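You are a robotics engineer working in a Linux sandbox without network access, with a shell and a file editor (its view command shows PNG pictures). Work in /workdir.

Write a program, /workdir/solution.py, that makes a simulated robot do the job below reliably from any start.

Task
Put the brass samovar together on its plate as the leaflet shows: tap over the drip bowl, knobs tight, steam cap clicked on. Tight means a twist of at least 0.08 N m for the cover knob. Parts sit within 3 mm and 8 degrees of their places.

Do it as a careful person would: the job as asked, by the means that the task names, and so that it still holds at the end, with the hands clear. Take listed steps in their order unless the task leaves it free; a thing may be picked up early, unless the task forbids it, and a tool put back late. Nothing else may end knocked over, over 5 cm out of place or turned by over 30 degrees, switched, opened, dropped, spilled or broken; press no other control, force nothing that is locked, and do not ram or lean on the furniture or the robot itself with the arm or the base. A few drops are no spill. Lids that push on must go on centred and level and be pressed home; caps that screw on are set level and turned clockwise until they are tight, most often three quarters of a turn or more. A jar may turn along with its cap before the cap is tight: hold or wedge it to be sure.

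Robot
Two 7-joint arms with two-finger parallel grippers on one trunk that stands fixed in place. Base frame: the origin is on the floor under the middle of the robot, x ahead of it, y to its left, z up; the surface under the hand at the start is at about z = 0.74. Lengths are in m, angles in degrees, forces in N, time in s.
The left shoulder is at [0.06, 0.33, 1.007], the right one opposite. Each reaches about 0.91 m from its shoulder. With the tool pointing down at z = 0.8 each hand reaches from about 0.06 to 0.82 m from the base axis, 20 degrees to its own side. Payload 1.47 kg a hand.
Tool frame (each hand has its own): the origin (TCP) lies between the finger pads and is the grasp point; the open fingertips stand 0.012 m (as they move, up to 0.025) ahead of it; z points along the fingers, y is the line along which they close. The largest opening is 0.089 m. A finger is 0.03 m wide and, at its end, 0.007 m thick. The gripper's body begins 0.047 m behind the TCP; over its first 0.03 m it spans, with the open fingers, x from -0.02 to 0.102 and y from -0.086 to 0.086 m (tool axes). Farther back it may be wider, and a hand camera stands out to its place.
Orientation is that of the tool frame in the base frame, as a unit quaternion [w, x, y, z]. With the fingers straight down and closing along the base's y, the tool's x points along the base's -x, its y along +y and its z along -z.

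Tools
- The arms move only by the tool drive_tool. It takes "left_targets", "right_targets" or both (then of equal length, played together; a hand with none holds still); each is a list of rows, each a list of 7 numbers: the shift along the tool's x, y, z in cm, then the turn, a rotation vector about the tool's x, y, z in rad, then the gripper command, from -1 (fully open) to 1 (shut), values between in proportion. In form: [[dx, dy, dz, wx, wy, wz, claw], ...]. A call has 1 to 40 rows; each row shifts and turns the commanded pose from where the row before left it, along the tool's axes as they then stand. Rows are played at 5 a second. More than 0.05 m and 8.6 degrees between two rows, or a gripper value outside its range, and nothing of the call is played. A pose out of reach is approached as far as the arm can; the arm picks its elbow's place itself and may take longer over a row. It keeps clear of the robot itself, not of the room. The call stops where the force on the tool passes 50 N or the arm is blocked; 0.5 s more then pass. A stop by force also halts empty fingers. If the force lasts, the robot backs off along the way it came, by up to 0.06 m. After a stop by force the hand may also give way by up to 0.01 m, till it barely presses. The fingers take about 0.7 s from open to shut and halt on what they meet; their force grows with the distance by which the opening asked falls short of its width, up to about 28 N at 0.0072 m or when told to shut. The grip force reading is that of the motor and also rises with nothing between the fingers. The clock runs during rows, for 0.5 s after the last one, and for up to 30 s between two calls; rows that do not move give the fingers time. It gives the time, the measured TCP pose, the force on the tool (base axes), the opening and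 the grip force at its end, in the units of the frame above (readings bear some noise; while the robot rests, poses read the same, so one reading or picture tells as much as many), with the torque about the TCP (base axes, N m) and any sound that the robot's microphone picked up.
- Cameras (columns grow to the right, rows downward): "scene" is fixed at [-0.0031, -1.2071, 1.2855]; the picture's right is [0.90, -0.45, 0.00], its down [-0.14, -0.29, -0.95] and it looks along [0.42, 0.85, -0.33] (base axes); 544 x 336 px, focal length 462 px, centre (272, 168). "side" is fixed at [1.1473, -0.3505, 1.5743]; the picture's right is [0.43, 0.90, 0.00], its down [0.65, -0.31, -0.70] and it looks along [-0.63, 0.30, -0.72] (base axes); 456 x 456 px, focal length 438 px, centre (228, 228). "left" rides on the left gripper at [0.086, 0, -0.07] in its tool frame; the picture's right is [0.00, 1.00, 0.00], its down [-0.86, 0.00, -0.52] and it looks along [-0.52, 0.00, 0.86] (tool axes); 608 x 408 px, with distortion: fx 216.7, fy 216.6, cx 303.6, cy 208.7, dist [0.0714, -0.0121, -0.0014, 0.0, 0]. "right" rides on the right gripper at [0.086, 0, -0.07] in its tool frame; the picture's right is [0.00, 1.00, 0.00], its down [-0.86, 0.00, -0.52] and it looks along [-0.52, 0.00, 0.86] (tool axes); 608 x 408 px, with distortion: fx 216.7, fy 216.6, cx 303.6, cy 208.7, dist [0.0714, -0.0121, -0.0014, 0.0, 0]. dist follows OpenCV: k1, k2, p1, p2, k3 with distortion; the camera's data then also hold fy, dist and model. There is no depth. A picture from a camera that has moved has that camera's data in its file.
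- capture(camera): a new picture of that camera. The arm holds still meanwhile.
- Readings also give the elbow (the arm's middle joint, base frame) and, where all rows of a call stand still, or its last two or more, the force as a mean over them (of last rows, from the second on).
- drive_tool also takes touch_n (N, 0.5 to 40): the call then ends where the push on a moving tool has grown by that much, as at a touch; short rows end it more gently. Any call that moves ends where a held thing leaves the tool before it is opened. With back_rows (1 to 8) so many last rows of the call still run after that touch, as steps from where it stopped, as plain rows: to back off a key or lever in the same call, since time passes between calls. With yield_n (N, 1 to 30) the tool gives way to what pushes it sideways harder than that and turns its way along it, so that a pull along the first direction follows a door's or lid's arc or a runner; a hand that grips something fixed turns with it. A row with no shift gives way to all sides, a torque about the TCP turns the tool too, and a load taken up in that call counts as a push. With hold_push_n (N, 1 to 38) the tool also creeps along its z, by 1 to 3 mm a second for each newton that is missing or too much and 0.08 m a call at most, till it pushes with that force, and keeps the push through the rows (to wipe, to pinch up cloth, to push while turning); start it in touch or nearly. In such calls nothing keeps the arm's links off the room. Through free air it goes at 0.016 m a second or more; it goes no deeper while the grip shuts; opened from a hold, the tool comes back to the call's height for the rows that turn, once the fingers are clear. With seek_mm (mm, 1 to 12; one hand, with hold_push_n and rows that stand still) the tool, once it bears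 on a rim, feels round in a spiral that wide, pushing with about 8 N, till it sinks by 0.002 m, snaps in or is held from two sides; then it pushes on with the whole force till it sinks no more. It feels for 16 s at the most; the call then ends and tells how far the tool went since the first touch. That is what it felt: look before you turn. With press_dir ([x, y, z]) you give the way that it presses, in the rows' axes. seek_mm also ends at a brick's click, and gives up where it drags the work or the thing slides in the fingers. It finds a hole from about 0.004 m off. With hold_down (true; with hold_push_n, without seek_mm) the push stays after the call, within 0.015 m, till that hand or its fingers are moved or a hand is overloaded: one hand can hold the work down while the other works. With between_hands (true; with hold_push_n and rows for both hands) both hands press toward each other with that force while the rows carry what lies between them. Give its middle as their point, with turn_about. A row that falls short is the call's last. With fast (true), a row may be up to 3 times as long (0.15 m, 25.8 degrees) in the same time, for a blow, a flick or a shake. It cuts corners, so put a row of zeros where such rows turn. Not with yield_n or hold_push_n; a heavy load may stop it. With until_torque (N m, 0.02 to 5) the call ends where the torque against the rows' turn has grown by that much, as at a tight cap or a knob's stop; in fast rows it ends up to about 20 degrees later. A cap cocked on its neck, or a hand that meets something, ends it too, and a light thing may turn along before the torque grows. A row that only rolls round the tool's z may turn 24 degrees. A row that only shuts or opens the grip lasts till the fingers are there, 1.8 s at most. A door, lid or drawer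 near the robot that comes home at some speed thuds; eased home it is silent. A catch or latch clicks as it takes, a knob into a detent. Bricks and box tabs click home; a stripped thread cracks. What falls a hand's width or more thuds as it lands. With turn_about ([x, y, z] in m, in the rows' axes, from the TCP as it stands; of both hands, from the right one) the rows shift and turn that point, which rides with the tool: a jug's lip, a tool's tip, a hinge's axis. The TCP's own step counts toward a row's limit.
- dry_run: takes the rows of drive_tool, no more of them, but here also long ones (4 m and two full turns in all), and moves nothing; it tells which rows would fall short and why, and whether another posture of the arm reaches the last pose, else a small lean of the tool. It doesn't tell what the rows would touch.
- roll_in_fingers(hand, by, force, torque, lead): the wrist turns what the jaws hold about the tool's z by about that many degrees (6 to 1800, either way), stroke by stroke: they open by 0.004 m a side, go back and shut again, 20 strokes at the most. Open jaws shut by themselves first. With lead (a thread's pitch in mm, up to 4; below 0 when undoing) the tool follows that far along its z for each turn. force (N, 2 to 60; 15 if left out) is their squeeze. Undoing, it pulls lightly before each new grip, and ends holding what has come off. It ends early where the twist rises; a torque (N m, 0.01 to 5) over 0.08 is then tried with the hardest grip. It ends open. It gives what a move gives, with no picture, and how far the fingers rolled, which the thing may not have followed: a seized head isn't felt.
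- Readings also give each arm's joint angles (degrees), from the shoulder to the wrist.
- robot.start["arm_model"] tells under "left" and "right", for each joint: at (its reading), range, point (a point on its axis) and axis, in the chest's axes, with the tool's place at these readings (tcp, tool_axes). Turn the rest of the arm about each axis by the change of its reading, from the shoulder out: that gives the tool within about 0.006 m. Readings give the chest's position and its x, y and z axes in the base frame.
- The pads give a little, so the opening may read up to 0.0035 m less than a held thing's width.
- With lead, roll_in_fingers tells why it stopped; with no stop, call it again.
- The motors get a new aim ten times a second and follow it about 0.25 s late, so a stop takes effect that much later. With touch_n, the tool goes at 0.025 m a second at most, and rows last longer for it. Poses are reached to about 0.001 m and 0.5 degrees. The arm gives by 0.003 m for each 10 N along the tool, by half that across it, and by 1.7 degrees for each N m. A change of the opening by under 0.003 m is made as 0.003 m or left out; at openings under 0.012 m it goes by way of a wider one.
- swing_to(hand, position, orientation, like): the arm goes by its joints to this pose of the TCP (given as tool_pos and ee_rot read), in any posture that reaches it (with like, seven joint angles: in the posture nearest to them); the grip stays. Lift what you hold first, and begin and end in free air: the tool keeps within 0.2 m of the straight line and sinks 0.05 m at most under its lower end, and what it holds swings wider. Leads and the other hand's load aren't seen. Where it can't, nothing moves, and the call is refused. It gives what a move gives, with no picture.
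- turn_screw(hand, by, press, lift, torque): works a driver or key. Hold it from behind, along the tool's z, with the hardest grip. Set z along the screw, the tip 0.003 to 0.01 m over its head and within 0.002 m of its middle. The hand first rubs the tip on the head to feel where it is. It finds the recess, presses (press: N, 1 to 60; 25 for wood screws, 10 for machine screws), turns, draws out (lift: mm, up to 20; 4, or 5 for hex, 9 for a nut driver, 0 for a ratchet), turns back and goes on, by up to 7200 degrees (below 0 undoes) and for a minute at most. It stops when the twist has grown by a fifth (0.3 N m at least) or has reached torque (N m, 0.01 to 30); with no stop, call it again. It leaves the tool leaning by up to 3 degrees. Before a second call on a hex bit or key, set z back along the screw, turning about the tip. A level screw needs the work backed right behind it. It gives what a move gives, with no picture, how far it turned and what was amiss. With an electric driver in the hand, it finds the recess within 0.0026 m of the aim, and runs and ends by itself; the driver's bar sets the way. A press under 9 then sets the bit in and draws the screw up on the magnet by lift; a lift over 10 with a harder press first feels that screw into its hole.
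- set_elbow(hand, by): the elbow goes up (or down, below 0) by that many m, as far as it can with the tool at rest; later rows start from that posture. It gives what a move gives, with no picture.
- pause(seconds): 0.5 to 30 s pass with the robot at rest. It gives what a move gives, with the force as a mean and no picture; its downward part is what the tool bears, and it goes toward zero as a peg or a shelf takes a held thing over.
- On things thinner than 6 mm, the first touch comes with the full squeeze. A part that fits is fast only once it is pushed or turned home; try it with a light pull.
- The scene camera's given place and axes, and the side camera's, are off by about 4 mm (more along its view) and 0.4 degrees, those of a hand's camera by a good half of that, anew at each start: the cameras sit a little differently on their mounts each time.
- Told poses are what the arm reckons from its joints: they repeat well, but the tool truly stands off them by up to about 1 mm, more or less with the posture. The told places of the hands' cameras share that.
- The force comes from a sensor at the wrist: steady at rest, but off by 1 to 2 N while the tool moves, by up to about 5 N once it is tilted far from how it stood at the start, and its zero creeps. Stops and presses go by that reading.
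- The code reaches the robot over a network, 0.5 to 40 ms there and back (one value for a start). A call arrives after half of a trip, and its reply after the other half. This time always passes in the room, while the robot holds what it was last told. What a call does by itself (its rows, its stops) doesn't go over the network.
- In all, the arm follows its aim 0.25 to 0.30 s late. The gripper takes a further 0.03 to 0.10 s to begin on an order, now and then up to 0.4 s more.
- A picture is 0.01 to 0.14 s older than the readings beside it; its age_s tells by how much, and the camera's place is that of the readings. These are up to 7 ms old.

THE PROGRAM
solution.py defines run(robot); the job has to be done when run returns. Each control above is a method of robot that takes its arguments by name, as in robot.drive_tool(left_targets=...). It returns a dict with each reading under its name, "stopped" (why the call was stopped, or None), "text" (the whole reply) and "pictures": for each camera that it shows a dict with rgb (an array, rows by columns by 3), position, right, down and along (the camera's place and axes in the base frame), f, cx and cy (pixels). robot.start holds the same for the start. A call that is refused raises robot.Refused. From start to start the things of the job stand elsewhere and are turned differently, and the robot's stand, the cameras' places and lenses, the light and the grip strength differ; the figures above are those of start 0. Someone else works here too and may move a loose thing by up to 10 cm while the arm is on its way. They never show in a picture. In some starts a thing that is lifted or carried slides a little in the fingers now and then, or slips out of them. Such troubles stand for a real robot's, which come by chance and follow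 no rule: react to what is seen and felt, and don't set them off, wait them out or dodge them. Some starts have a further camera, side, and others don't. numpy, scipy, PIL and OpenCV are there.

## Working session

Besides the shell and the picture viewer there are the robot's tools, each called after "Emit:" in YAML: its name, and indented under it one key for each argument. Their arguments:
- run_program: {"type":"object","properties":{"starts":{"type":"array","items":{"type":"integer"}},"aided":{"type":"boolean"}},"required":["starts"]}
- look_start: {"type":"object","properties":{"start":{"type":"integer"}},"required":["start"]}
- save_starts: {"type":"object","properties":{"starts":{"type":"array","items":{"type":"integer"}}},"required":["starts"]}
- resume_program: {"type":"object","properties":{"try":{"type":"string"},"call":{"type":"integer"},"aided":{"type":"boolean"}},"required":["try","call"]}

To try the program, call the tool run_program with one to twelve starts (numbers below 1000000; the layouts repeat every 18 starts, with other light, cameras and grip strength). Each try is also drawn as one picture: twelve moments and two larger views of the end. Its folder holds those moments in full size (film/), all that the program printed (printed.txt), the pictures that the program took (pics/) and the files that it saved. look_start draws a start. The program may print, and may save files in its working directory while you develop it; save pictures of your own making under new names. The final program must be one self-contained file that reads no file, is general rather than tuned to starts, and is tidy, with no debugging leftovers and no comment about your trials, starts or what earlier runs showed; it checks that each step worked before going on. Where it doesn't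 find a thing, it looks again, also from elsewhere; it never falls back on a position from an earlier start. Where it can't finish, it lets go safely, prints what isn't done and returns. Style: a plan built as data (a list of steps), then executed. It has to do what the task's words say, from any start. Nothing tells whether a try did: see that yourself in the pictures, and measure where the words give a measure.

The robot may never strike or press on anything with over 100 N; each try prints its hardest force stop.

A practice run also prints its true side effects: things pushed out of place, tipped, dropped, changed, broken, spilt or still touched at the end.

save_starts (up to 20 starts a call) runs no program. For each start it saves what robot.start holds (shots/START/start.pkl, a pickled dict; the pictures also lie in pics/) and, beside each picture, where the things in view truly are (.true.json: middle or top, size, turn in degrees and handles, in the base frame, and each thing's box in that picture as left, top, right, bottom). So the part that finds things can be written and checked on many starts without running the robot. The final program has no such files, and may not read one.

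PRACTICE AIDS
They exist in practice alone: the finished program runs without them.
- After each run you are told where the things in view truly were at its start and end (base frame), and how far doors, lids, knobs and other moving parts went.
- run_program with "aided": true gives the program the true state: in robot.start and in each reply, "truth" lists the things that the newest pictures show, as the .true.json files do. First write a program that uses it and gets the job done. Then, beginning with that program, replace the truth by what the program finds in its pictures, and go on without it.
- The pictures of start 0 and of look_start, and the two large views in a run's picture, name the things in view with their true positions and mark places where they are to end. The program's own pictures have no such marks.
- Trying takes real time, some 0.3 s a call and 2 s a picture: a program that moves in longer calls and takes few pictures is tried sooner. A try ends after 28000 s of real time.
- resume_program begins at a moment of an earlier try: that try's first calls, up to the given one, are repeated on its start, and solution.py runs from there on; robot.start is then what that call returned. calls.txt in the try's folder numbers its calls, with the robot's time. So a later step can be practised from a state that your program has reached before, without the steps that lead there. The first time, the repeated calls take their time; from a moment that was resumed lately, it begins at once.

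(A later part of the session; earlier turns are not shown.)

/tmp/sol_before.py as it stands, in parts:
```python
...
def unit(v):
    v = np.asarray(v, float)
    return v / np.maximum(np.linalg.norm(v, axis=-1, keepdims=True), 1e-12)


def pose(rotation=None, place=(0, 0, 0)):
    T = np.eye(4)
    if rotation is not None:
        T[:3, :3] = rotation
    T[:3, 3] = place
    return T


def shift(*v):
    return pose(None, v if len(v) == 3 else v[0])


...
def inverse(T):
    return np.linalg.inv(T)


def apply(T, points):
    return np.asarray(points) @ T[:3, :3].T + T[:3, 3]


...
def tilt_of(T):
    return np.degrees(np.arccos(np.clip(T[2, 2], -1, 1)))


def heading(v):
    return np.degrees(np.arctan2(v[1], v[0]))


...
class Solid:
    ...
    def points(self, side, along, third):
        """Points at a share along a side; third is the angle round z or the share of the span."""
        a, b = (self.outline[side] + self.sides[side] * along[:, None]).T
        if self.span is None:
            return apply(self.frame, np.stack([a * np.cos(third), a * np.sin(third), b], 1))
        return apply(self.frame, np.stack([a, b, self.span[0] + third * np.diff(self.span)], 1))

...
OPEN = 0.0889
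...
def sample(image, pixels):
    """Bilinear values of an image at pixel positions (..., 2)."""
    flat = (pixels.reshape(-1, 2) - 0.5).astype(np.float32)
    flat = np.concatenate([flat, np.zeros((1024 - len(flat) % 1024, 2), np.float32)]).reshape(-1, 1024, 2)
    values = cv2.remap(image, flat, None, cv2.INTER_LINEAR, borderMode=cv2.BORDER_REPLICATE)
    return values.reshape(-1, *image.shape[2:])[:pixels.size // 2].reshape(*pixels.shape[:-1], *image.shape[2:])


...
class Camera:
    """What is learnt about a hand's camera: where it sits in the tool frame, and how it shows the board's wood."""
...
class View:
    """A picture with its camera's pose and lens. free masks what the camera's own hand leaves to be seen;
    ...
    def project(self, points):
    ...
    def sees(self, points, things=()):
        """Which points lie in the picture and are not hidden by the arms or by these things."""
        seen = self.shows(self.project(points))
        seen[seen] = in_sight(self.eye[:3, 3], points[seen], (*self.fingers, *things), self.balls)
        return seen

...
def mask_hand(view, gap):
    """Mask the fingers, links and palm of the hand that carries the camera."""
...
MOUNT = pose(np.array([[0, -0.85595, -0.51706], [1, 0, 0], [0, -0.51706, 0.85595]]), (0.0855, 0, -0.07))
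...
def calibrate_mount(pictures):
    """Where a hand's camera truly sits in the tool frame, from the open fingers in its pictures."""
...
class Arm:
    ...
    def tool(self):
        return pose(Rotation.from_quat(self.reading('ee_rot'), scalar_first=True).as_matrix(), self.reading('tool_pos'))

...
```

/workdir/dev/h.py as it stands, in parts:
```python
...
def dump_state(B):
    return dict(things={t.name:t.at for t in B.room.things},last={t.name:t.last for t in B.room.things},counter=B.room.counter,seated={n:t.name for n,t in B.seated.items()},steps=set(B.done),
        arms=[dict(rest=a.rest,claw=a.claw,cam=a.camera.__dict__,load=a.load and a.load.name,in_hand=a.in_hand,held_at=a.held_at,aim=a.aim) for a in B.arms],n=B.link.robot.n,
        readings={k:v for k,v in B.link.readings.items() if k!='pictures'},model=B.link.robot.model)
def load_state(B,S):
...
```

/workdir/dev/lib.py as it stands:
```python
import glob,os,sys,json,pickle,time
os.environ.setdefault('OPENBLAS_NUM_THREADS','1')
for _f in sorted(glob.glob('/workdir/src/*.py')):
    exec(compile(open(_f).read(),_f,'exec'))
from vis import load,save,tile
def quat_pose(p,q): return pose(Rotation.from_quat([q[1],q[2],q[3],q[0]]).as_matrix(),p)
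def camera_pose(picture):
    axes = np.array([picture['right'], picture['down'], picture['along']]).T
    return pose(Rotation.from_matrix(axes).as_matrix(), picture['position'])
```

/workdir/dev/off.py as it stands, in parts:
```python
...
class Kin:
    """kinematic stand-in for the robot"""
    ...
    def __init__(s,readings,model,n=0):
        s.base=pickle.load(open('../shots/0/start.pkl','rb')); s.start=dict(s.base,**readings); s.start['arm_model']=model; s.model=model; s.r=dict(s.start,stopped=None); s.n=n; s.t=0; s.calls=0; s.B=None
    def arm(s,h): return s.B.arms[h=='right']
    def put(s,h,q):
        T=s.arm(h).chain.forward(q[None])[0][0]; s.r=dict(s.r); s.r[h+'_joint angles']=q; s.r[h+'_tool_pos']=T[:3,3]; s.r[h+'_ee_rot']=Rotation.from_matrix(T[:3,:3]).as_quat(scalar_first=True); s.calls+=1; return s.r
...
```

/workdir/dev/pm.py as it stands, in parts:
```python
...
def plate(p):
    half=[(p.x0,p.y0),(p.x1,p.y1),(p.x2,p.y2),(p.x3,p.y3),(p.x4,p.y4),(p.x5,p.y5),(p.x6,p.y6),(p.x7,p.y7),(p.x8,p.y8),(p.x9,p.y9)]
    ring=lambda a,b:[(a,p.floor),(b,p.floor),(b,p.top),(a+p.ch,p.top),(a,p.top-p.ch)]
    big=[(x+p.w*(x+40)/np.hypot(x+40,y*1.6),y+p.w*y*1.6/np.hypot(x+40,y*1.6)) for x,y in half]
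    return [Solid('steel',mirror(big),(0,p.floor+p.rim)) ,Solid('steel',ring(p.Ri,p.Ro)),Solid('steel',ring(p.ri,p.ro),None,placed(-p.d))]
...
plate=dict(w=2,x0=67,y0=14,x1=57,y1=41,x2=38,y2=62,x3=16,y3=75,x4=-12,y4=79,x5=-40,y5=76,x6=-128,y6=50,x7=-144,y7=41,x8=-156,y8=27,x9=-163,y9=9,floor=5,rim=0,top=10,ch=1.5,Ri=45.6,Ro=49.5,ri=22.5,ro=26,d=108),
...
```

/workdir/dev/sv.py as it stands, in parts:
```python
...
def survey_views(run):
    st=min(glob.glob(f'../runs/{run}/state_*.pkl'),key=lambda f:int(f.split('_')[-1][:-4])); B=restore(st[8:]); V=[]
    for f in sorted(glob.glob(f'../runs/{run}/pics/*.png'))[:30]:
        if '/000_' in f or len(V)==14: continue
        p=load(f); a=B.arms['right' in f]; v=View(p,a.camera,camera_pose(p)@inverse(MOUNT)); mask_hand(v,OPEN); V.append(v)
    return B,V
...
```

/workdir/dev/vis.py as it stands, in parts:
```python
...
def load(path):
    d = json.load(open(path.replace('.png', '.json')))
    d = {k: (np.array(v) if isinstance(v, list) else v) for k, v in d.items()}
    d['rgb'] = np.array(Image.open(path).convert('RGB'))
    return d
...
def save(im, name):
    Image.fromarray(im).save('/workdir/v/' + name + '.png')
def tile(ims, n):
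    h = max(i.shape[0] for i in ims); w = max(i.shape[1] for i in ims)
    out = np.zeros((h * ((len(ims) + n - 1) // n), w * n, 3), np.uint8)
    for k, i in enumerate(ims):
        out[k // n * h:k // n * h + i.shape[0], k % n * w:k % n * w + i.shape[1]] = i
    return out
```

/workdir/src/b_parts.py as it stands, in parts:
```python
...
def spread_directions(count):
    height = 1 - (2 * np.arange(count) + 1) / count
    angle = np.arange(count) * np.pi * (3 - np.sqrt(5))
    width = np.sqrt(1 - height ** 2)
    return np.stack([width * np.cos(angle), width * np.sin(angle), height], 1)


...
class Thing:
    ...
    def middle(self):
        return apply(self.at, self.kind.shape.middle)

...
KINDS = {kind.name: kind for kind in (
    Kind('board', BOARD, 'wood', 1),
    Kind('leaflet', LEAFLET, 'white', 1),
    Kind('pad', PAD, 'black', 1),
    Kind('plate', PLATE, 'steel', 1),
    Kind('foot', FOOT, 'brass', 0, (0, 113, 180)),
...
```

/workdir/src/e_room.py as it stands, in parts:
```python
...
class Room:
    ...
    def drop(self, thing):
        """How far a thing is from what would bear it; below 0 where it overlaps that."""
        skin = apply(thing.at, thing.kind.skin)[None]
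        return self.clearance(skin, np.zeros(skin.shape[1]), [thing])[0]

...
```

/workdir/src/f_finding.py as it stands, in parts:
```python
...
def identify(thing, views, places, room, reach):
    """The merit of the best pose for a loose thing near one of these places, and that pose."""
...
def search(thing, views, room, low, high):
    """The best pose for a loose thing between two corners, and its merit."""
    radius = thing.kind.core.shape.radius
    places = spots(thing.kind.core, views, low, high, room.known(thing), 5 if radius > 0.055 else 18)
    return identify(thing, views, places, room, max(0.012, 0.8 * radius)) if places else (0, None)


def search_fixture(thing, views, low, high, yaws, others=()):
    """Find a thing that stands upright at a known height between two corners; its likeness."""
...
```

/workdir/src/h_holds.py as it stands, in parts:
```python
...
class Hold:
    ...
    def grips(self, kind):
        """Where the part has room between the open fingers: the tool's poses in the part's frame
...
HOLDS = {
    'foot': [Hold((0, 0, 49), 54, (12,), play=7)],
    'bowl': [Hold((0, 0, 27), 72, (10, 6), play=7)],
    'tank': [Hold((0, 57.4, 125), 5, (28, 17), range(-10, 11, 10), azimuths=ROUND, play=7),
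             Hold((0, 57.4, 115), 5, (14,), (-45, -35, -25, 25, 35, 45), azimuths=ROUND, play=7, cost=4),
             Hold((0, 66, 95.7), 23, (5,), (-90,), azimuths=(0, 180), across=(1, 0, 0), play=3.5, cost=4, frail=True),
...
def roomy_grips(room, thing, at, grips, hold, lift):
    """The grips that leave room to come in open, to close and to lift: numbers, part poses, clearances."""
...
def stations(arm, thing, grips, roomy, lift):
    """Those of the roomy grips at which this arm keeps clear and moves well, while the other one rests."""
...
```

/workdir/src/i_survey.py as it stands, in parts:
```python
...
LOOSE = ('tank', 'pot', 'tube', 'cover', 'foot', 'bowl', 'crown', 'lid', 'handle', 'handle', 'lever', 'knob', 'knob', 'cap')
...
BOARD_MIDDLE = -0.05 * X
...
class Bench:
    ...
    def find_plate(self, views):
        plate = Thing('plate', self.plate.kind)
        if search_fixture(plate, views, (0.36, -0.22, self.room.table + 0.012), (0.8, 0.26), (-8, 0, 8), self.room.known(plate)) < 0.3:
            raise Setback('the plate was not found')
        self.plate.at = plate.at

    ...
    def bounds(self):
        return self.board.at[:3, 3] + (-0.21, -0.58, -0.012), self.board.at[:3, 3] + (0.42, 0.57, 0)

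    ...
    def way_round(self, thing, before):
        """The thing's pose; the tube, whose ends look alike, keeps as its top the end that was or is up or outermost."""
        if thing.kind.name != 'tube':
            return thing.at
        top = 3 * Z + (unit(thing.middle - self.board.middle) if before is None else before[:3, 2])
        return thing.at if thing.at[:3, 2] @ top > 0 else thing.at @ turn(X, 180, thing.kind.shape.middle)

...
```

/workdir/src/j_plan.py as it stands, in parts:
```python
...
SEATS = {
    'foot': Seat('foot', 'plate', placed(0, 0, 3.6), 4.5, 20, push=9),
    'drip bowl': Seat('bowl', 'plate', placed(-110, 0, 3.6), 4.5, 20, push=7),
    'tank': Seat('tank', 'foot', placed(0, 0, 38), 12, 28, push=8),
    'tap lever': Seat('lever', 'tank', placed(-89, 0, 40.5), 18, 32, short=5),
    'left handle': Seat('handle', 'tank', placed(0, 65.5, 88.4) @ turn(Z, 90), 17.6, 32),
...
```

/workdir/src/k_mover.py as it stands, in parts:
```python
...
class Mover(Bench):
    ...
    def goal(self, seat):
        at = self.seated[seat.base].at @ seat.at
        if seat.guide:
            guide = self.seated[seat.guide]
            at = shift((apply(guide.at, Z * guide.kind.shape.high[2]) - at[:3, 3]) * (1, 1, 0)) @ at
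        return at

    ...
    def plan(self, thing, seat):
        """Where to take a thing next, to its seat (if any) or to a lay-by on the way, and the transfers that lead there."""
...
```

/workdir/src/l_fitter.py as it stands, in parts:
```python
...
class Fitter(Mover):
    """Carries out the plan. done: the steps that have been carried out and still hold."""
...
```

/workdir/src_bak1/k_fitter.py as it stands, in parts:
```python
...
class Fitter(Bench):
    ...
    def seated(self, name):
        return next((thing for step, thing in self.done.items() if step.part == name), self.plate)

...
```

View /workdir/runs/042_start103/film.png

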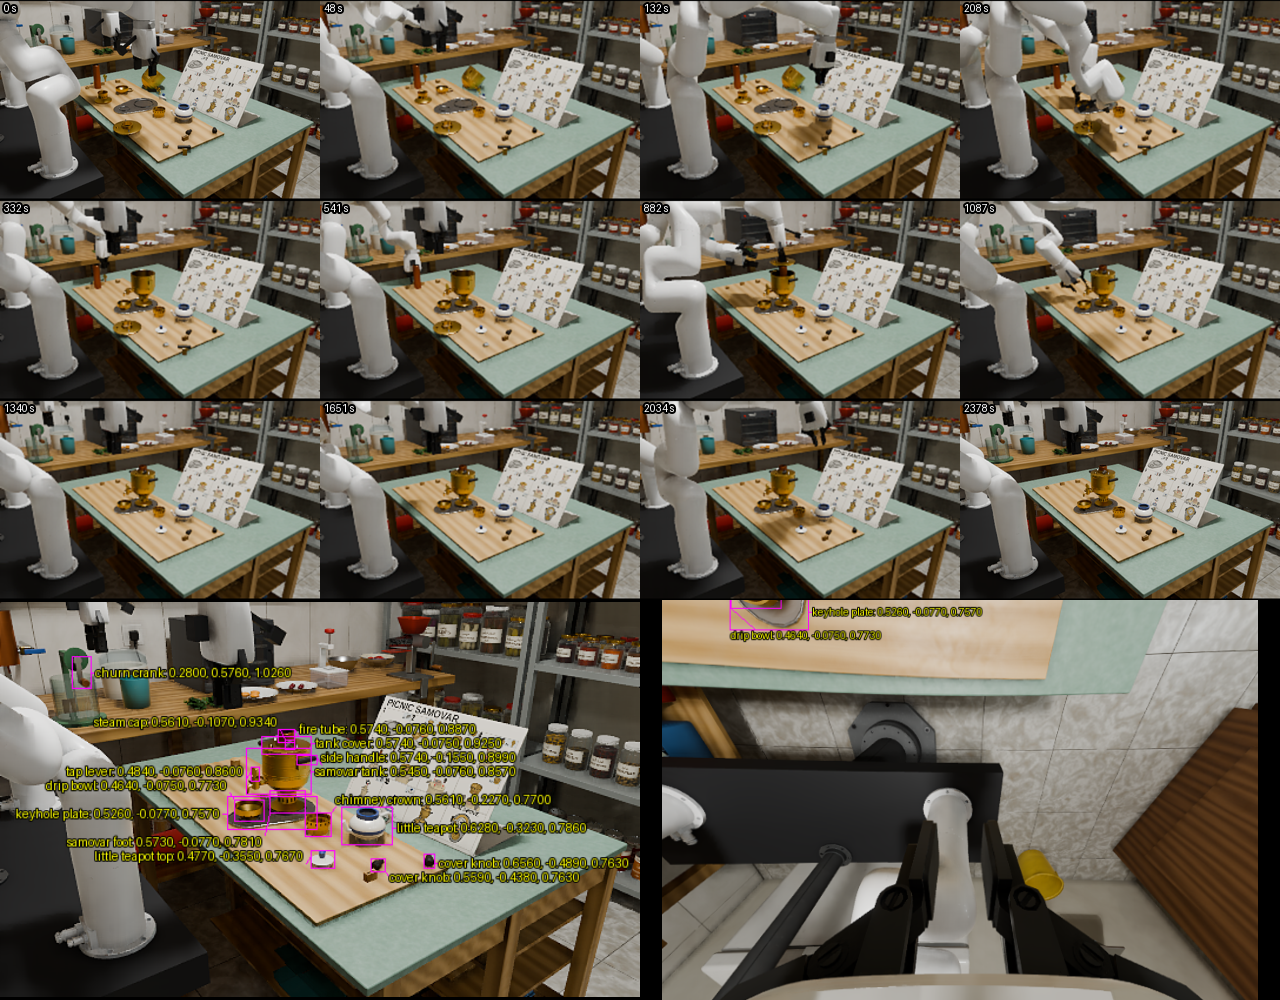

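```bash
cd /workdir/runs/042_start103; ls; ls pics | wc -l; head -5 calls.txt | cut -c1-250; grep -n -i "stopped\|snap\|click\|thud" calls.txt | cut -c1-220 | head -60
```

```text
calls.txt
film
film.png
pics
printed.txt
solution.py
914
1 2.7 s swing_to
2 5.1 s swing_to
3 5.1 s capture
4 8.9 s swing_to
5 12.5 s swing_to
```

```bash
cd /workdir/runs/042_start103; awk '$2>885 && $2<1060' calls.txt | awk '{printf "%s:%s:%s ", $1,$2,substr($4,1,5)} END{print ""}'; ls pics | grep png | sed -n '170,215p' | tr '\n' ' '; cat pics/$(ls pics | grep json | sed -n 180p); cat /workdir/dev/mont.py
```

```text
516:886.4:swing 517:887.2:drive 518:888.2:pause 519:892.3:drive 520:893.1:drive 521:894.9:drive 522:896.2:drive 523:896.2:captu 524:899.0:swing 525:901.3:swing 526:901.3:captu 527:905.2:swing 528:905.3:captu 529:907.5:drive 530:911.0:swing 531:911.0:captu 532:912.1:drive 533:913.6:drive 534:914.6:drive 535:916.2:drive 536:919.2:swing 537:920.4:swing 538:924.2:swing 539:924.2:captu 540:924.3:captu 541:926.1:drive 542:926.2:captu 543:926.2:captu 544:927.8:drive 545:928.9:pause 546:930.6:drive 547:932.1:drive 548:933.7:drive 549:934.5:drive 550:935.2:drive 551:936.2:pause 552:937.0:drive 553:938.7:swing 554:943.5:swing 555:943.5:captu 556:943.5:captu 557:945.3:drive 558:945.3:captu 559:945.3:captu 560:946.9:drive 561:947.9:pause 562:950.3:drive 563:951.9:drive 564:953.4:drive 565:954.2:drive 566:955.1:drive 567:956.5:drive 568:956.5:captu 569:956.6:captu 570:961.8:swing 571:962.7:swing 572:965.0:swing 573:967.4:swing 574:967.4:captu 575:969.6:swing 576:971.9:swing 577:971.9:captu 578:974.4:swing 579:976.8:swing 580:976.9:captu 581:979.0:swing 582:981.6:swing 583:981.6:captu 584:986.6:swing 585:986.6:captu 586:989.5:swing 587:989.5:captu 588:991.5:swing 589:991.5:captu 590:995.8:swing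 591:995.8:captu 592:998.4:swing 593:1000.5:swing 594:1003.0:swing 595:1003.0:captu 596:1007.3:swing 597:1010.1:swing 598:1010.1:captu 599:1013.8:swing 600:1016.0:swing 601:1016.0:captu 602:1018.3:swing 603:1018.4:captu 604:1019.8:swing 605:1019.9:captu 606:1023.2:swing 607:1023.2:captu 608:1026.4:swing 609:1026.4:captu 610:1029.3:swing 611:1032.2:swing 612:1032.2:captu 613:1034.6:swing 614:1037.0:swing 615:1038.7:swing 616:1040.6:swing 617:1042.3:swing 618:1042.3:captu 619:1044.0:swing 620:1044.1:captu 621:1045.1:swing 622:1045.1:captu 623:1046.2:swing 624:1046.2:captu 625:1047.5:swing 626:1047.5:captu 627:1049.5:swing 628:1049.5:captu 629:1051.0:swing 630:1052.6:swing 631:1054.9:swing 
1369_left.png 1372_right.png 1375_right.png 1379_right.png 1383_right.png 1386_left.png 1389_right.png 138_right.png 1391_right.png 1393_right.png 1395_right.png 1397_right.png 139_left.png 1400_right.png 1406_left.png 1408_left.png 1410_left.png 1413_left.png 1415_left.png 1417_left.png 1421_left.png 1423_left.png 1426_left.png 1430_left.png 1434_right.png 1436_right.png 1439_right.png 1441_right.png 1444_right.png 1446_right.png 1448_right.png 1450_right.png 1453_left.png 1455_left.png 1457_left.png 1459_left.png 1461_left.png 1463_left.png 1467_right.png 1472_left.png 1476_left.png 1479_right.png 147_left.png 148_right.png 151_left.png 154_left.png {"position": [0.565, -0.1953, 1.0975], "right": [0.0057, -1.0, 0.0029], "down": [-0.9745, -0.0062, -0.2244], "along": [0.2244, -0.0015, -0.9745], "f": 216.7, "cx": 303.6, "cy": 208.7, "fy": 216.6, "dist": [0.0714, -0.0121, -0.0014, 0.0, 0], "model": "radial", "age_s": 0.037}import sys,cv2,numpy as np,glob
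run=sys.argv[1]; ims=[]
for n in sys.argv[2:]:
    f=[g for g in glob.glob(f'/workdir/runs/{run}/pics/{int(n):03d}_*.png')][0]
    im=cv2.imread(f); cv2.putText(im,f.split('/')[-1],(5,15),0,.5,(0,255,255)); ims.append(im)
while len(ims)%2: ims.append(ims[0]*0)
cv2.imwrite('/workdir/v/a.png',np.vstack([np.hstack(ims[i:i+2]) for i in range(0,len(ims),2)]))
```

```bash
cd /workdir/runs/042_start103; ls pics | grep png | sort -n | awk -F_ '$1>520 && $1<640' | tr '\n' ' '
```

```text
522_left.png 530_right.png 531_left.png 539_left.png 540_right.png 544_left.png 546_left.png 549_left.png 560_right.png 561_left.png 573_left.png 576_right.png 578_right.png 581_right.png 589_left.png 590_right.png 592_left.png 593_right.png 606_left.png 607_right.png 609_left.png 610_right.png 619_right.png 620_left.png 625_left.png 628_right.png 631_left.png 635_right.png 637_right.png 639_right.png 
```

```bash
cd /workdir/dev; cat > crop.py <<'EOF'
import sys,glob,cv2
from lib import *
run=sys.argv[1]; c=np.array(sys.argv[2].split(','),float); r=float(sys.argv[3]); ims=[]
for n in sys.argv[4:]:
    f=glob.glob(f'../runs/{run}/pics/{int(n):03d}_*.png')[0]; p=load(f); v=View(p,Camera(MOUNT),camera_pose(p)@inverse(MOUNT)); N=300
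    d=unit(c-v.eye[:3,3]); u=unit(np.cross(d,Z if abs(d[2])<.95 else -v.eye[:3,1])); w=np.cross(u,d); F=pose(np.array([u,w,-d]).T,c); res=2*r/N
    j,i=np.meshgrid(np.arange(N)-N/2+.5,np.arange(N)-N/2+.5); uv=v.project(apply(F,np.stack([j*res,-i*res,0*j],-1))).astype(np.float32)-.5
    im=cv2.remap((255*(v.rgb/255.)**.7).astype(np.uint8),uv[...,0],uv[...,1],cv2.INTER_CUBIC); cv2.putText(im,f.split('/')[-1][:-4],(3,14),0,.5,(255,255,255),1); ims.append(im)
save(tile(ims,4),'a')
EOF
python3 crop.py 042_start103 0.535,-0.08,0.945 0.05 589 590 592 593 606 607 609 610 619 620 625 628
```

```text
(no output)
```

View /workdir/v/a.png

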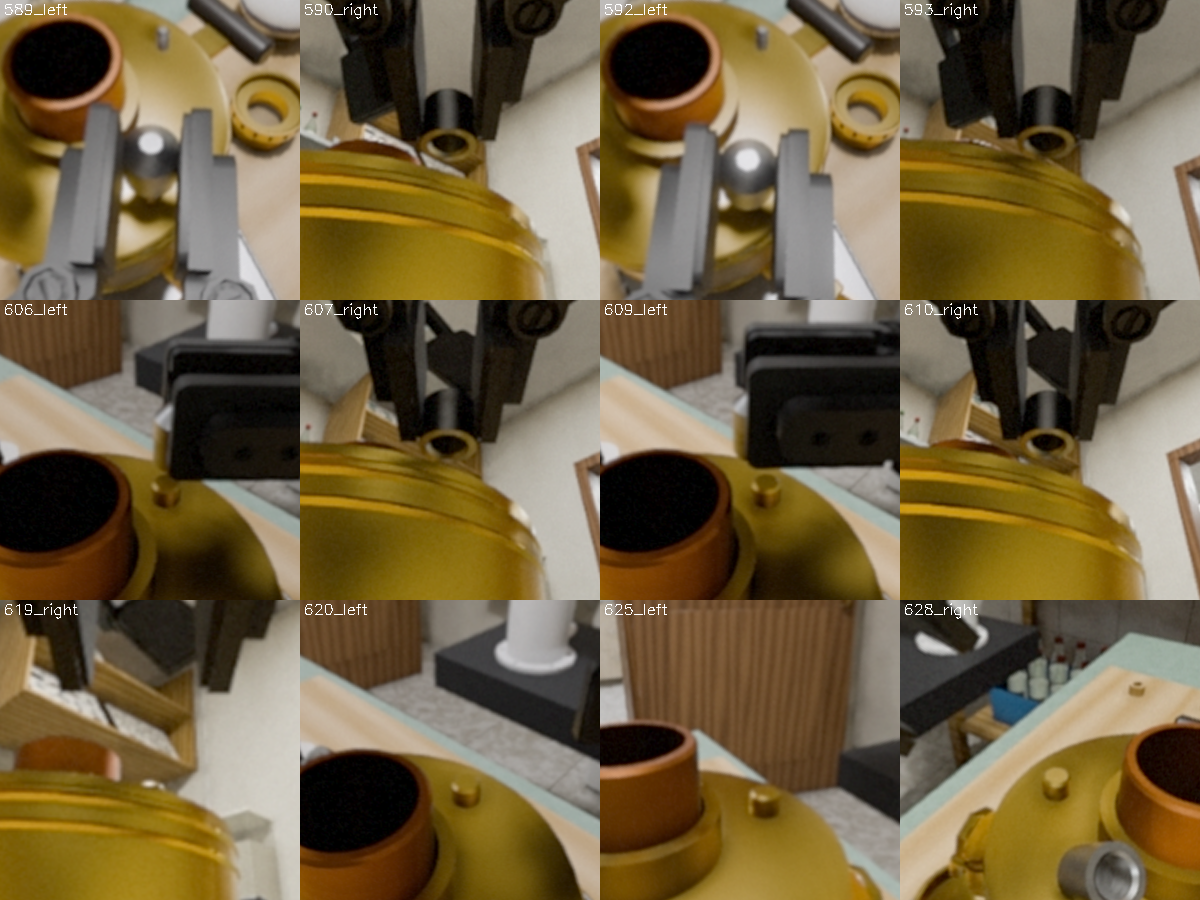

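```bash
cd /workdir/runs/042_start108; awk '$2>300' calls.txt | awk '{printf "%s:%s:%s ", $1,$2,substr($4,1,5)} END{print ""}'; ls pics | grep png | sort -n | tail -50 | tr '\n' ' '; cd ../../dev; python3 crop.py 042_start108 0.573,0.473,0.747 0.08 $(ls ../runs/042_start108/pics | grep png | sort -n | tail -24 | cut -d_ -f1 | head -12)
```

```text
176:301.0:drive 177:302.4:drive 178:303.3:drive 179:305.1:drive 180:307.1:swing 181:309.4:swing 182:309.4:captu 183:311.4:swing 184:313.8:swing 185:313.8:captu 186:316.5:swing 187:319.1:swing 188:319.1:captu 189:323.6:swing 190:323.6:captu 191:328.9:swing 192:328.9:captu 193:333.1:swing 194:333.1:captu 195:335.7:swing 196:335.7:captu 197:336.9:captu 198:338.2:swing 199:341.9:swing 200:341.9:captu 201:346.9:swing 202:349.4:swing 203:349.4:captu 204:351.4:swing 205:353.8:swing 206:353.8:captu 207:356.7:swing 208:359.6:swing 209:359.6:captu 210:363.8:swing 211:364.6:swing 212:364.6:captu 213:369.4:swing 214:372.6:swing 215:372.6:captu 216:375.4:swing 217:377.8:swing 218:377.8:captu 219:380.6:swing 220:383.4:swing 221:383.4:captu 222:384.9:swing 223:388.6:swing 224:388.6:captu 225:393.6:swing 226:396.8:swing 227:396.8:captu 228:398.8:swing 229:401.2:swing 230:401.2:captu 231:404.1:swing 232:407.0:swing 233:407.0:captu 234:411.1:swing 235:411.9:swing 236:411.9:captu 237:416.8:swing 238:419.1:swing 239:419.1:captu 240:421.1:swing 241:423.4:swing 242:423.4:captu 243:426.2:swing 244:429.2:swing 245:429.2:captu 246:430.6:swing 247:434.4:swing 248:434.4:captu 249:439.5:swing 250:442.1:swing 251:442.1:captu 252:444.2:swing 253:446.5:swing 254:446.5:captu 255:449.6:swing 256:452.4:swing 257:452.4:captu 258:453.8:swing 259:457.6:swing 260:457.6:captu 261:462.6:swing 262:464.9:swing 263:464.9:captu 264:466.9:swing 265:469.2:swing 266:469.2:captu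 267:472.0:swing 268:474.7:swing 269:474.7:captu 270:476.0:swing 271:479.7:swing 272:479.7:captu 273:484.6:swing 274:486.9:swing 275:486.9:captu 276:489.0:swing 277:491.3:swing 278:491.3:captu 279:494.1:swing 280:496.8:swing 281:496.8:captu 282:498.1:swing 283:501.8:swing 284:501.8:captu 285:506.6:swing 286:509.0:swing 287:509.0:captu 288:511.8:swing 289:514.0:swing 290:514.1:captu 291:516.8:swing 
166_right.png 169_left.png 173_left.png 176_left.png 185_right.png 186_left.png 193_left.png 194_right.png 199_left.png 201_left.png 204_left.png 212_left.png 215_right.png 219_left.png 221_left.png 223_left.png 225_left.png 227_left.png 228_left.png 232_left.png 235_left.png 238_right.png 242_left.png 245_left.png 248_left.png 252_right.png 255_left.png 258_left.png 261_left.png 265_right.png 268_left.png 271_left.png 274_left.png 278_right.png 281_left.png 284_left.png 287_left.png 291_right.png 294_left.png 297_left.png 300_left.png 304_right.png 307_left.png 310_left.png 313_left.png 316_right.png 320_left.png 323_left.png 326_left.png 329_right.png 
```

View /workdir/v/a.png

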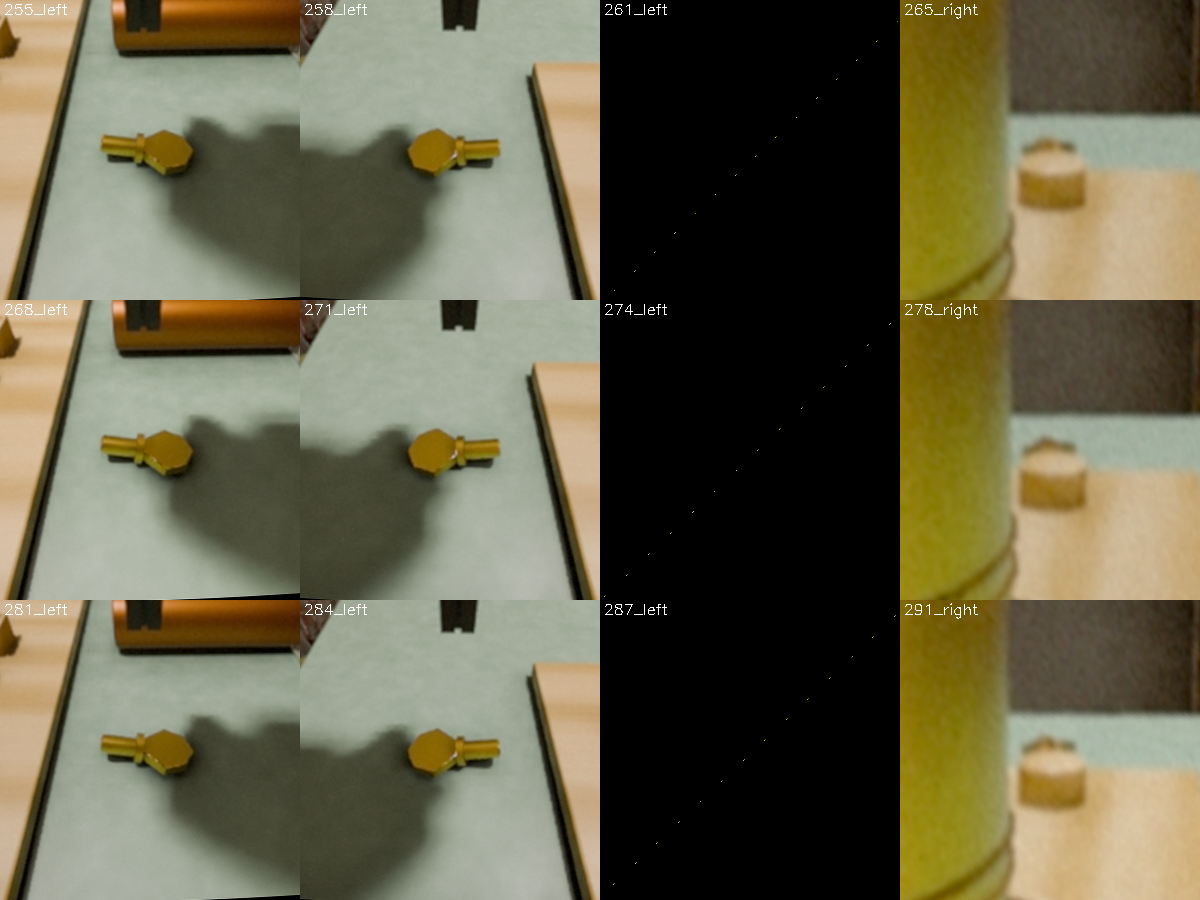

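```bash
cd /workdir/dev; cat > rb.py <<'EOF'
"""rebuild a Fitter from the survey pictures of a tidy run"""
from off import *
def pic(run,n,B,gap=OPEN):
    f=glob.glob(f'../runs/{run}/pics/{int(n):03d}_*.png')[0]; p=load(f); a=B.arms['right' in f]; v=View(p,a.camera,camera_pose(p)@inverse(MOUNT)); mask_hand(v,gap); return v
def rebuild(run):
    cache=f'rb_{run}.pkl'
    s=pickle.load(open('../shots/0/start.pkl','rb')); k=Kin({},s['arm_model']); k.start=s; k.r=dict(s,stopped=None); B=k.B=Fitter(k)
    for a in B.arms: B.link.readings=k.put(a.side,a.rest); a.aim=a.tool
    if os.path.exists(cache): load_state(B,pickle.load(open(cache,'rb'))); return B
    fs=sorted(glob.glob(f'../runs/{run}/pics/*.png'),key=lambda f:int(f.split('/')[-1].split('_')[0])); fs=[f for f in fs if '/000_' not in f][:14]
    for a in B.arms: a.camera.mount=calibrate_mount([load(f) for f in fs if a.side in f][:2])
    V=[pic(run,f.split('/')[-1].split('_')[0],B) for f in fs]
    B.find_plate(V[:2]); B.board.at=B.plate.at@shift(BOARD_MIDDLE); m=B.board.at[:3,3]; B.room.counter=m[1]+.61
    for v in V[:2]:
        wood=apply(B.board.at,np.array(list(product(np.linspace(-.16,.16,12),np.linspace(-.4,.4,30),[0])))); v.camera.wood=np.median(sample(v.rgb,v.project(wood[v.sees(wood)])),0)
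    search_fixture(B.leaflet,V[:2],m+(.24,-.35,-.012),m+(.42,-.16,0),range(-15,16,5))
    for t in B.loose:
        sure,t.at=search(t,V,B.room,*B.bounds()); t.at=B.way_round(t,None) if sure>.4 else None; print(t.name,round(sure,2),t.at is not None and t.middle.round(3))
    pickle.dump(dump_state(B),open(cache,'wb')); return B
def seat_upto(B,name):
    for n,s in SEATS.items():
        if n==name: break
        t=[t for t in B.loose if t.kind.name==s.part and t not in B.seated.values()][0]; t.at=B.goal(s); B.seated[n]=t
EOF
cat > r1.py <<'EOF'
from rb import *
run='042_start108'; B=rebuild(run); N={t.name:t for t in B.loose}; seat_upto(B,'tap lever')
t=N['lever 1']; print('start tilt',tilt_of(t.at),t.middle)
N['lid 1'].at=shift(.459,.24,.752)
V=[pic(run,n,B,.0124) for n in (255,258)]
m,t.at=identify(t,V,[np.array([.573,.473,.747])],B.room,.02); print(m,t.middle,tilt_of(t.at),B.room.drop(t),t.at.round(2))
for h in HOLDS['lever']:
    g,held,c=h.grips(t.kind); r=roomy_grips(B.room,t,t.at,g,h,.04); print(h.centre,len(g),len(r[0]),[len(stations(a,t,g,r,.04).grip) for a in B.arms])
pickle.dump(dump_state(B),open('../runs/042_start108/state_x.pkl','wb'))
try: s,w=B.plan(t,SEATS['tap lever']); print(s,len(w))
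except Setback as e: print(e)
EOF
time python3 r1.py
```

```text
tank 1 0.93 [0.683 0.184 0.802]
pot 1 0.64 [ 0.58  -0.306  0.786]
tube 1 0.84 [0.457 0.519 0.759]
cover 1 0.77 [ 0.385 -0.199  0.763]
foot 1 0.82 [0.332 0.134 0.776]
bowl 1 0.79 [0.32  0.27  0.769]
crown 1 0.66 [ 0.52  -0.171  0.77 ]
lid 1 0.63 [ 0.685 -0.032  0.755]
handle 1 0.71 [ 0.426 -0.398  0.757]
handle 2 0.65 [0.51  0.355 0.757]
lever 1 0.65 [0.568 0.438 0.765]
knob 1 0.84 [ 0.566 -0.475  0.75 ]
knob 2 0.78 [ 0.43  -0.306  0.762]
cap 1 0.55 [ 0.492 -0.285  0.76 ]
start tilt 0.12249977064673677 [0.56759246 0.4383192  0.76496826]
0.7622590398838012 [0.57237452 0.47183904 0.74717077] 100.22661148553054 5.4903205034873004e-05 [[ 0.07 -1.    0.05  0.57]
 [-0.18  0.03  0.98  0.45]
 [-0.98 -0.08 -0.18  0.75]
 [ 0.    0.    0.    1.  ]]
(0, 0, 39) 107 0 [0, 0]
(0, 0, 33) 78 0 [0, 0]
no way to take the lever 1
real	1m35.389s
user	1m33.317s
sys	0m1.061s
```

```bash
cd /workdir/dev; cat > r2.py <<'EOF'
from rb import *
run='042_start103'; B=rebuild(run); N={t.name:t for t in B.loose}; seat_upto(B,'steam cap')
pickle.dump(dump_state(B),open('../runs/042_start103/state_x.pkl','wb'))
for n in (576,578,581,589,590,592,593,606,607,609,610,619,620,625,628):
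    v=pic(run,n,B); print(n,v.tool[:3,3].round(4),'z',v.tool[:3,2].round(2),'x',v.tool[:3,0].round(2),'eye',v.eye[:3,3].round(3))
print(B.seated['cover'].at.round(4), B.goal(SEATS['steam cap']).round(4))
EOF
time python3 r2.py; python3 mont.py 042_start103 581 590 589 606 607 610
```

```text
tank 1 0.89 [0.753 0.083 0.791]
pot 1 0.74 [ 0.631 -0.323  0.786]
tube 1 0.82 [0.486 0.281 0.822]
cover 1 0.79 [ 0.378 -0.248  0.764]
foot 1 0.77 [0.426 0.084 0.777]
bowl 1 0.73 [0.562 0.125 0.769]
crown 1 0.66 [ 0.562 -0.227  0.77 ]
lid 1 0.6 [ 0.707 -0.066  0.762]
handle 1 0.69 [ 0.468 -0.516  0.752]
handle 2 0.51 [0.502 0.364 0.749]
lever 1 0.63 [0.57  0.356 0.777]
knob 1 0.84 [ 0.56  -0.438  0.762]
knob 2 0.75 [ 0.658 -0.489  0.762]
cap 1 0.54 [ 0.423 -0.457  0.76 ]
576 [ 0.4199 -0.4578  0.8419] z [-0.4  -0.   -0.92] x [ 0.92 -0.   -0.4 ] eye [ 0.521 -0.458  0.872]
578 [ 0.4463 -0.5057  0.8235] z [ 0.23  0.52 -0.83] x [-0.96  0.28 -0.09] eye [ 0.353 -0.518  0.872]
581 [ 0.4161 -0.4566  0.8325] z [ 0. -0. -1.] x [ 1.   -0.09  0.  ] eye [ 0.497 -0.463  0.9  ]
589 [ 0.5763 -0.0436  1.0006] z [ 0.06 -0.37 -0.93] x [-0.96 -0.28  0.05] eye [ 0.493 -0.043  1.065]
590 [ 0.515  -0.0604  0.9642] z [ 0.72 -0.7  -0.  ] x [-0. -0. -1.] eye [ 0.466 -0.013  0.883]
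592 [ 0.5764 -0.0431  1.0012] z [ 0.06 -0.37 -0.93] x [-0.96 -0.28  0.05] eye [ 0.493 -0.043  1.065]
593 [ 0.5125 -0.0569  0.9609] z [ 0.72 -0.7   0.06] x [ 0.05 -0.03 -1.  ] eye [ 0.468 -0.013  0.876]
606 [ 0.5281 -0.0785  1.026 ] z [-0.48 -0.41 -0.78] x [ 0.6   0.5  -0.63] eye [ 0.609 -0.011  1.023]
607 [ 0.5132 -0.0586  0.9612] z [ 0.72 -0.7   0.04] x [ 0.04 -0.02 -1.  ] eye [ 0.468 -0.013  0.878]
609 [ 0.5282 -0.0783  1.0259] z [-0.48 -0.41 -0.78] x [ 0.6   0.5  -0.63] eye [ 0.609 -0.011  1.023]
610 [ 0.5179 -0.0629  0.9671] z [ 0.72 -0.7   0.02] x [ 0.02 -0.01 -1.  ] eye [ 0.471 -0.016  0.885]
619 [ 0.4841 -0.0288  0.9535] z [ 0.72 -0.7  -0.02] x [-0.01  0.01 -1.  ] eye [0.435 0.019 0.873]
620 [ 0.5282 -0.0784  1.0259] z [-0.48 -0.41 -0.78] x [ 0.6   0.5  -0.63] eye [ 0.609 -0.011  1.023]
625 [ 0.5025 -0.0201  0.9857] z [-0.2  -0.82 -0.53] x [ 0.95 -0.02 -0.32] eye [0.595 0.031 0.994]
628 [ 0.4981 -0.1171  0.9904] z [-0.11  0.68 -0.73] x [ 0.98 -0.04 -0.18] eye [ 0.585 -0.166  1.025]
[[ 0.9999 -0.0115 -0.      0.5735]
 [ 0.0115  0.9999  0.     -0.0769]
 [ 0.     -0.      1.      0.9136]
 [ 0.      0.      0.      1.    ]] [[ 0.9999 -0.0115 -0.      0.5302]
 [ 0.0115  0.9999  0.     -0.0774]
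 [ 0.     -0.      1.      0.9242]
 [ 0.      0.      0.      1.    ]]
real	1m19.877s
user	1m18.540s
sys	0m0.841s
```

View /workdir/v/a.png

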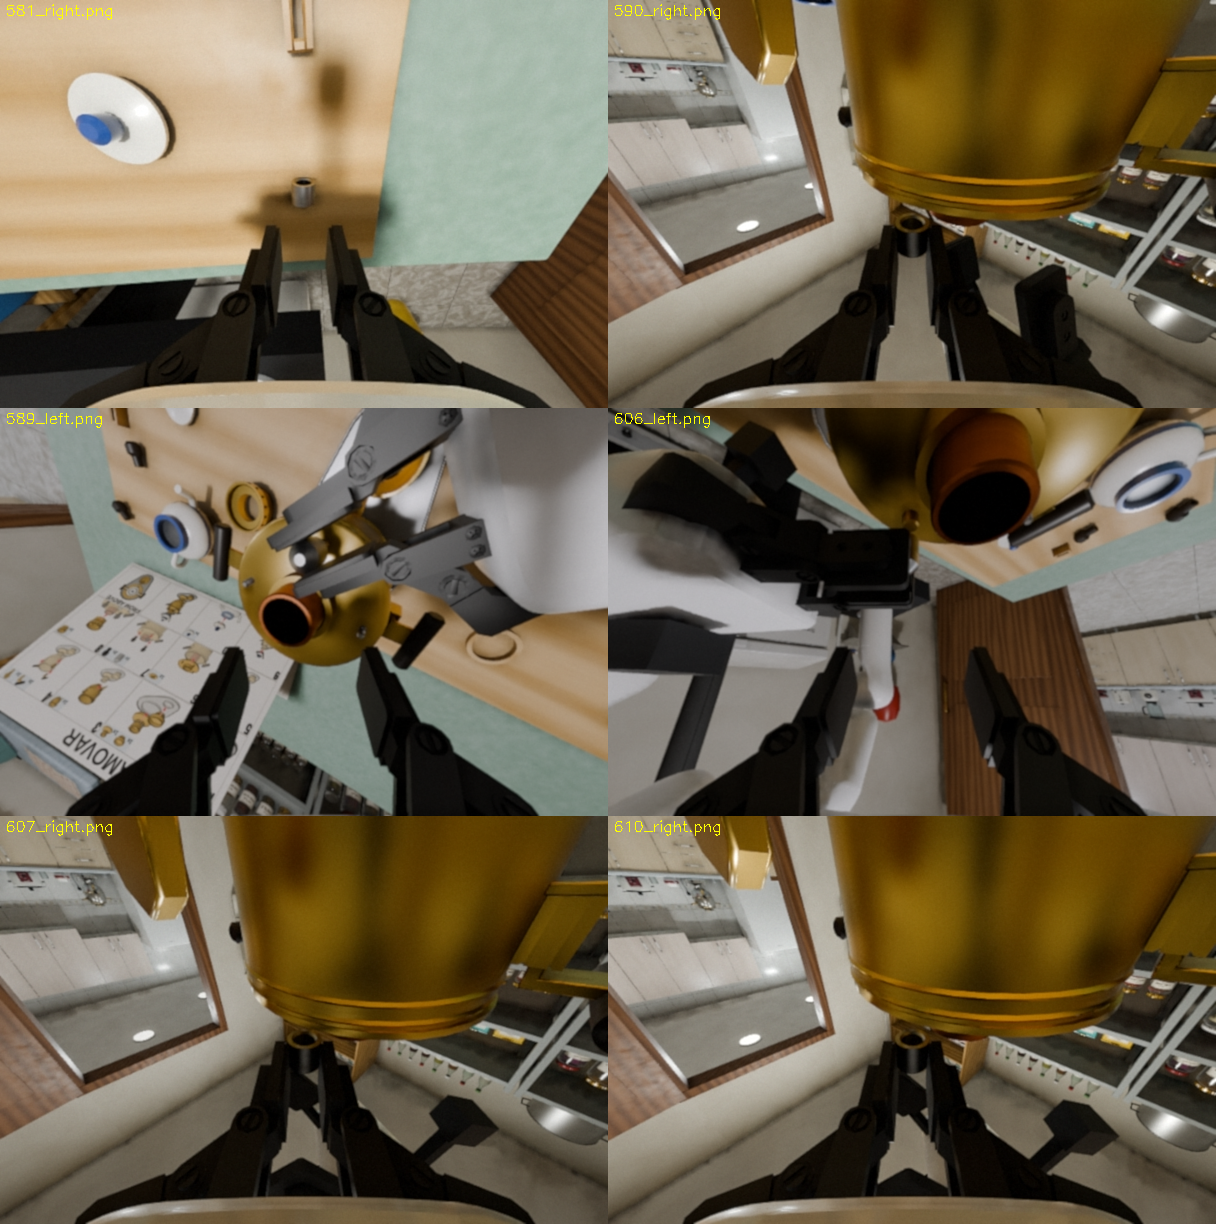

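```bash
cd /workdir/dev; cat x6.py; cat > st.py <<'EOF'
from lib import *
from scipy.spatial import ConvexHull
def rests_of(kind,com=None):
    S=kind.shape
    P=np.concatenate([s.corners if s.span is not None else s.points(*(lambda a:(a[0].astype(int),0*a[0],a[1]))(np.array(list(product(range(len(s.sides)),np.arange(96)*np.pi/48))).T)) for s in S.solids]); P=P[ConvexHull(P).vertices]
    if com is None: com=np.argwhere(S.table<0).mean(0)*S.cell+S.origin
    U=spread_directions(20000); h=((P-com)@U.T).max(0); nb=cKDTree(U).query(U,9)[1]
    nxt=nb[np.arange(len(U)),h[nb].argmin(1)]
    for _ in range(12): nxt=nxt[nxt]
    ids,c=np.unique(nxt,return_counts=True); out=[]
    for i,n in zip(ids,c):
        up=-U[i]; tilt=np.degrees(np.arccos(up[2])); az=heading(up) if kind.turns else 0
        for o in out:
            if (abs(o[0]-tilt)<4 and not kind.turns) or o[3]@up>np.cos(np.radians(7)): o[2]+=n; break
        else: out.append([tilt,az,n,up,h[i]])
    return com,[o for o in sorted(out,key=lambda o:-o[2]) if o[2]>60]
if __name__=='__main__':
  for name in LOOSE[:9]+('lever','knob','cap'):
    com,R=rests_of(KINDS[name]); print(name,(com*1000).round(1),KINDS[name].tilts,'|',*['t%.0f a%.0f %.0f%%;'%(t,a,n/200) for t,a,n,u,h in R])
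EOF
python3 st.py
```

```text
import random
DROP=0.36; RND=random.Random(); DROPPED=set()
_take=Mover.take; _swing=Arm.swing
def drop_now(arm):
    arm.drop_at=None; t=arm.load; print('   # DROP',t.name,arm.tool[:3,3].round(3),file=arm.link.robot.log,flush=True)
    arm.load=None; arm.set_gap(min(arm.gap+0.012,OPEN)); arm.set_gap(min(arm.gap+0.02,OPEN)); arm.set_gap(0); t.lose()
    raise Setback(f'dropped {t.name}')
def take(self,thing,ways,views):
    way=_take(self,thing,ways,views); way.arm.drop_at=None
    if thing.name not in DROPPED and RND.random()<DROP:
        DROPPED.add(thing.name)
        if RND.random()<.25: drop_now(way.arm)
        way.arm.drop_at=RND.uniform(.02,.2)
    return way
def swing(self,goal,splits=3):
    if self.load is not None and getattr(self,'drop_at',None):
        way=np.linspace(self.joints,goal,40); p=self.chain.forward(way)[0][:,:3,3]; run=np.r_[0,np.cumsum(np.linalg.norm(np.diff(p,axis=0),axis=1))]
        left,self.drop_at=self.drop_at,None
        if run[-1]>left:
            _swing(self,way[np.searchsorted(run,left)]); drop_now(self)
        _swing(self,goal,splits); self.drop_at=left-run[-1]; return
    _swing(self,goal,splits)
Mover.take=take; Arm.swing=swing
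tank [-3.7  0.6 53.9] (0, 43, 90) | t44 a69 18%; t44 a-69 12%; t179 a-180 12%; t44 a-101 12%; t71 a-65 11%; t1 a158 6%; t95 a54 6%; t44 a126 5%; t74 a65 3%; t44 a178 2%; t44 a-89 2%; t44 a158 2%; t74 a164 2%; t44 a-141 2%; t123 a-5 2%; t120 a19 1%; t74 a172 1%; t44 a-154 1%; t44 a-121 1%; t74 a179 1%; t44 a146 1%; t44 a-166 0%;
pot [-0.  -0.  30.7] (0, 45, 100) | t1 a158 14%; t179 a-180 13%; t60 a41 7%; t60 a143 6%; t120 a-19 6%; t120 a151 6%; t120 a-164 5%; t60 a-47 5%; t120 a26 5%; t60 a-133 4%; t60 a-144 4%; t60 a-27 2%; t60 a26 2%; t60 a-164 2%; t60 a164 2%; t60 a6 2%; t47 a-82 2%; t120 a-6 2%; t60 a-176 2%; t60 a-6 2%; t120 a164 2%; t120 a-176 1%; t120 a14 1%; t60 a-36 1%; t60 a17 0%; t60 a-16 0%; t60 a174 0%; t60 a154 0%; t60 a-153 0%; t120 a4 0%; t120 a174 0%;
tube [-0.2 -0.2 70. ] (0, 90) | t90 a0 97%; t1 a0 2%; t179 a0 2%;
cover [-0.5  0.   8.3] (0, 160) | t179 a-180 53%; t1 a158 47%;
foot [ 0.   0.  15.5] (0, 113, 180) | t113 a0 56%; t1 a0 34%; t179 a0 11%;
bowl [ 0.   0.  15.6] (0, 30, 180) | t1 a0 73%; t179 a0 27%;
crown [-0.  -0.  19.4] (0, 29, 80, 180) | t76 a0 56%; t179 a0 26%; t1 a0 19%;
lid [-0.  -0.   8.9] (0, 25, 130) | t133 a0 47%; t1 a0 46%; t91 a0 6%; t179 a0 1%;
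handle [16.4 -0.  24.1] (0, 22, 43, 63, 90, 120, 145, 160, 200, 270, 325) | t48 a180 24%; t166 a-0 23%; t91 a46 7%; t177 a-2 6%; t59 a180 5%; t92 a-0 5%; t91 a-46 4%; t126 a180 3%; t94 a-180 3%; t154 a-180 3%; t115 a180 2%; t85 a180 2%; t133 a180 2%; t60 a-79 2%; t69 a-180 2%; t103 a-180 2%; t168 a179 1%; t143 a-180 1%; t101 a-45 1%; t69 a-69 1%; t74 a-63 0%;
lever [-0.  -0.  26.9] (0, 85) | t101 a176 21%; t100 a-4 21%; t101 a6 17%; t97 a-167 14%; t73 a-90 4%; t73 a92 4%; t100 a-176 3%; t76 a52 3%; t73 a80 2%; t73 a100 2%; t73 a-102 2%; t74 a-113 1%; t73 a-82 1%; t75 a-122 1%; t73 a108 1%; t73 a-75 1%; t150 a-90 1%; t151 a90 1%; t73 a72 1%; t1 a158 1%;
knob [-0.  -0.  18.4] (0, 70, 90, 130, 180) | t90 a0 50%; t76 a0 26%; t131 a0 14%; t179 a0 7%; t1 a0 3%;
cap [-0.  -0.  10.4] (0, 90) | t90 a0 66%; t138 a0 21%; t1 a0 11%; t179 a0 2%;
```

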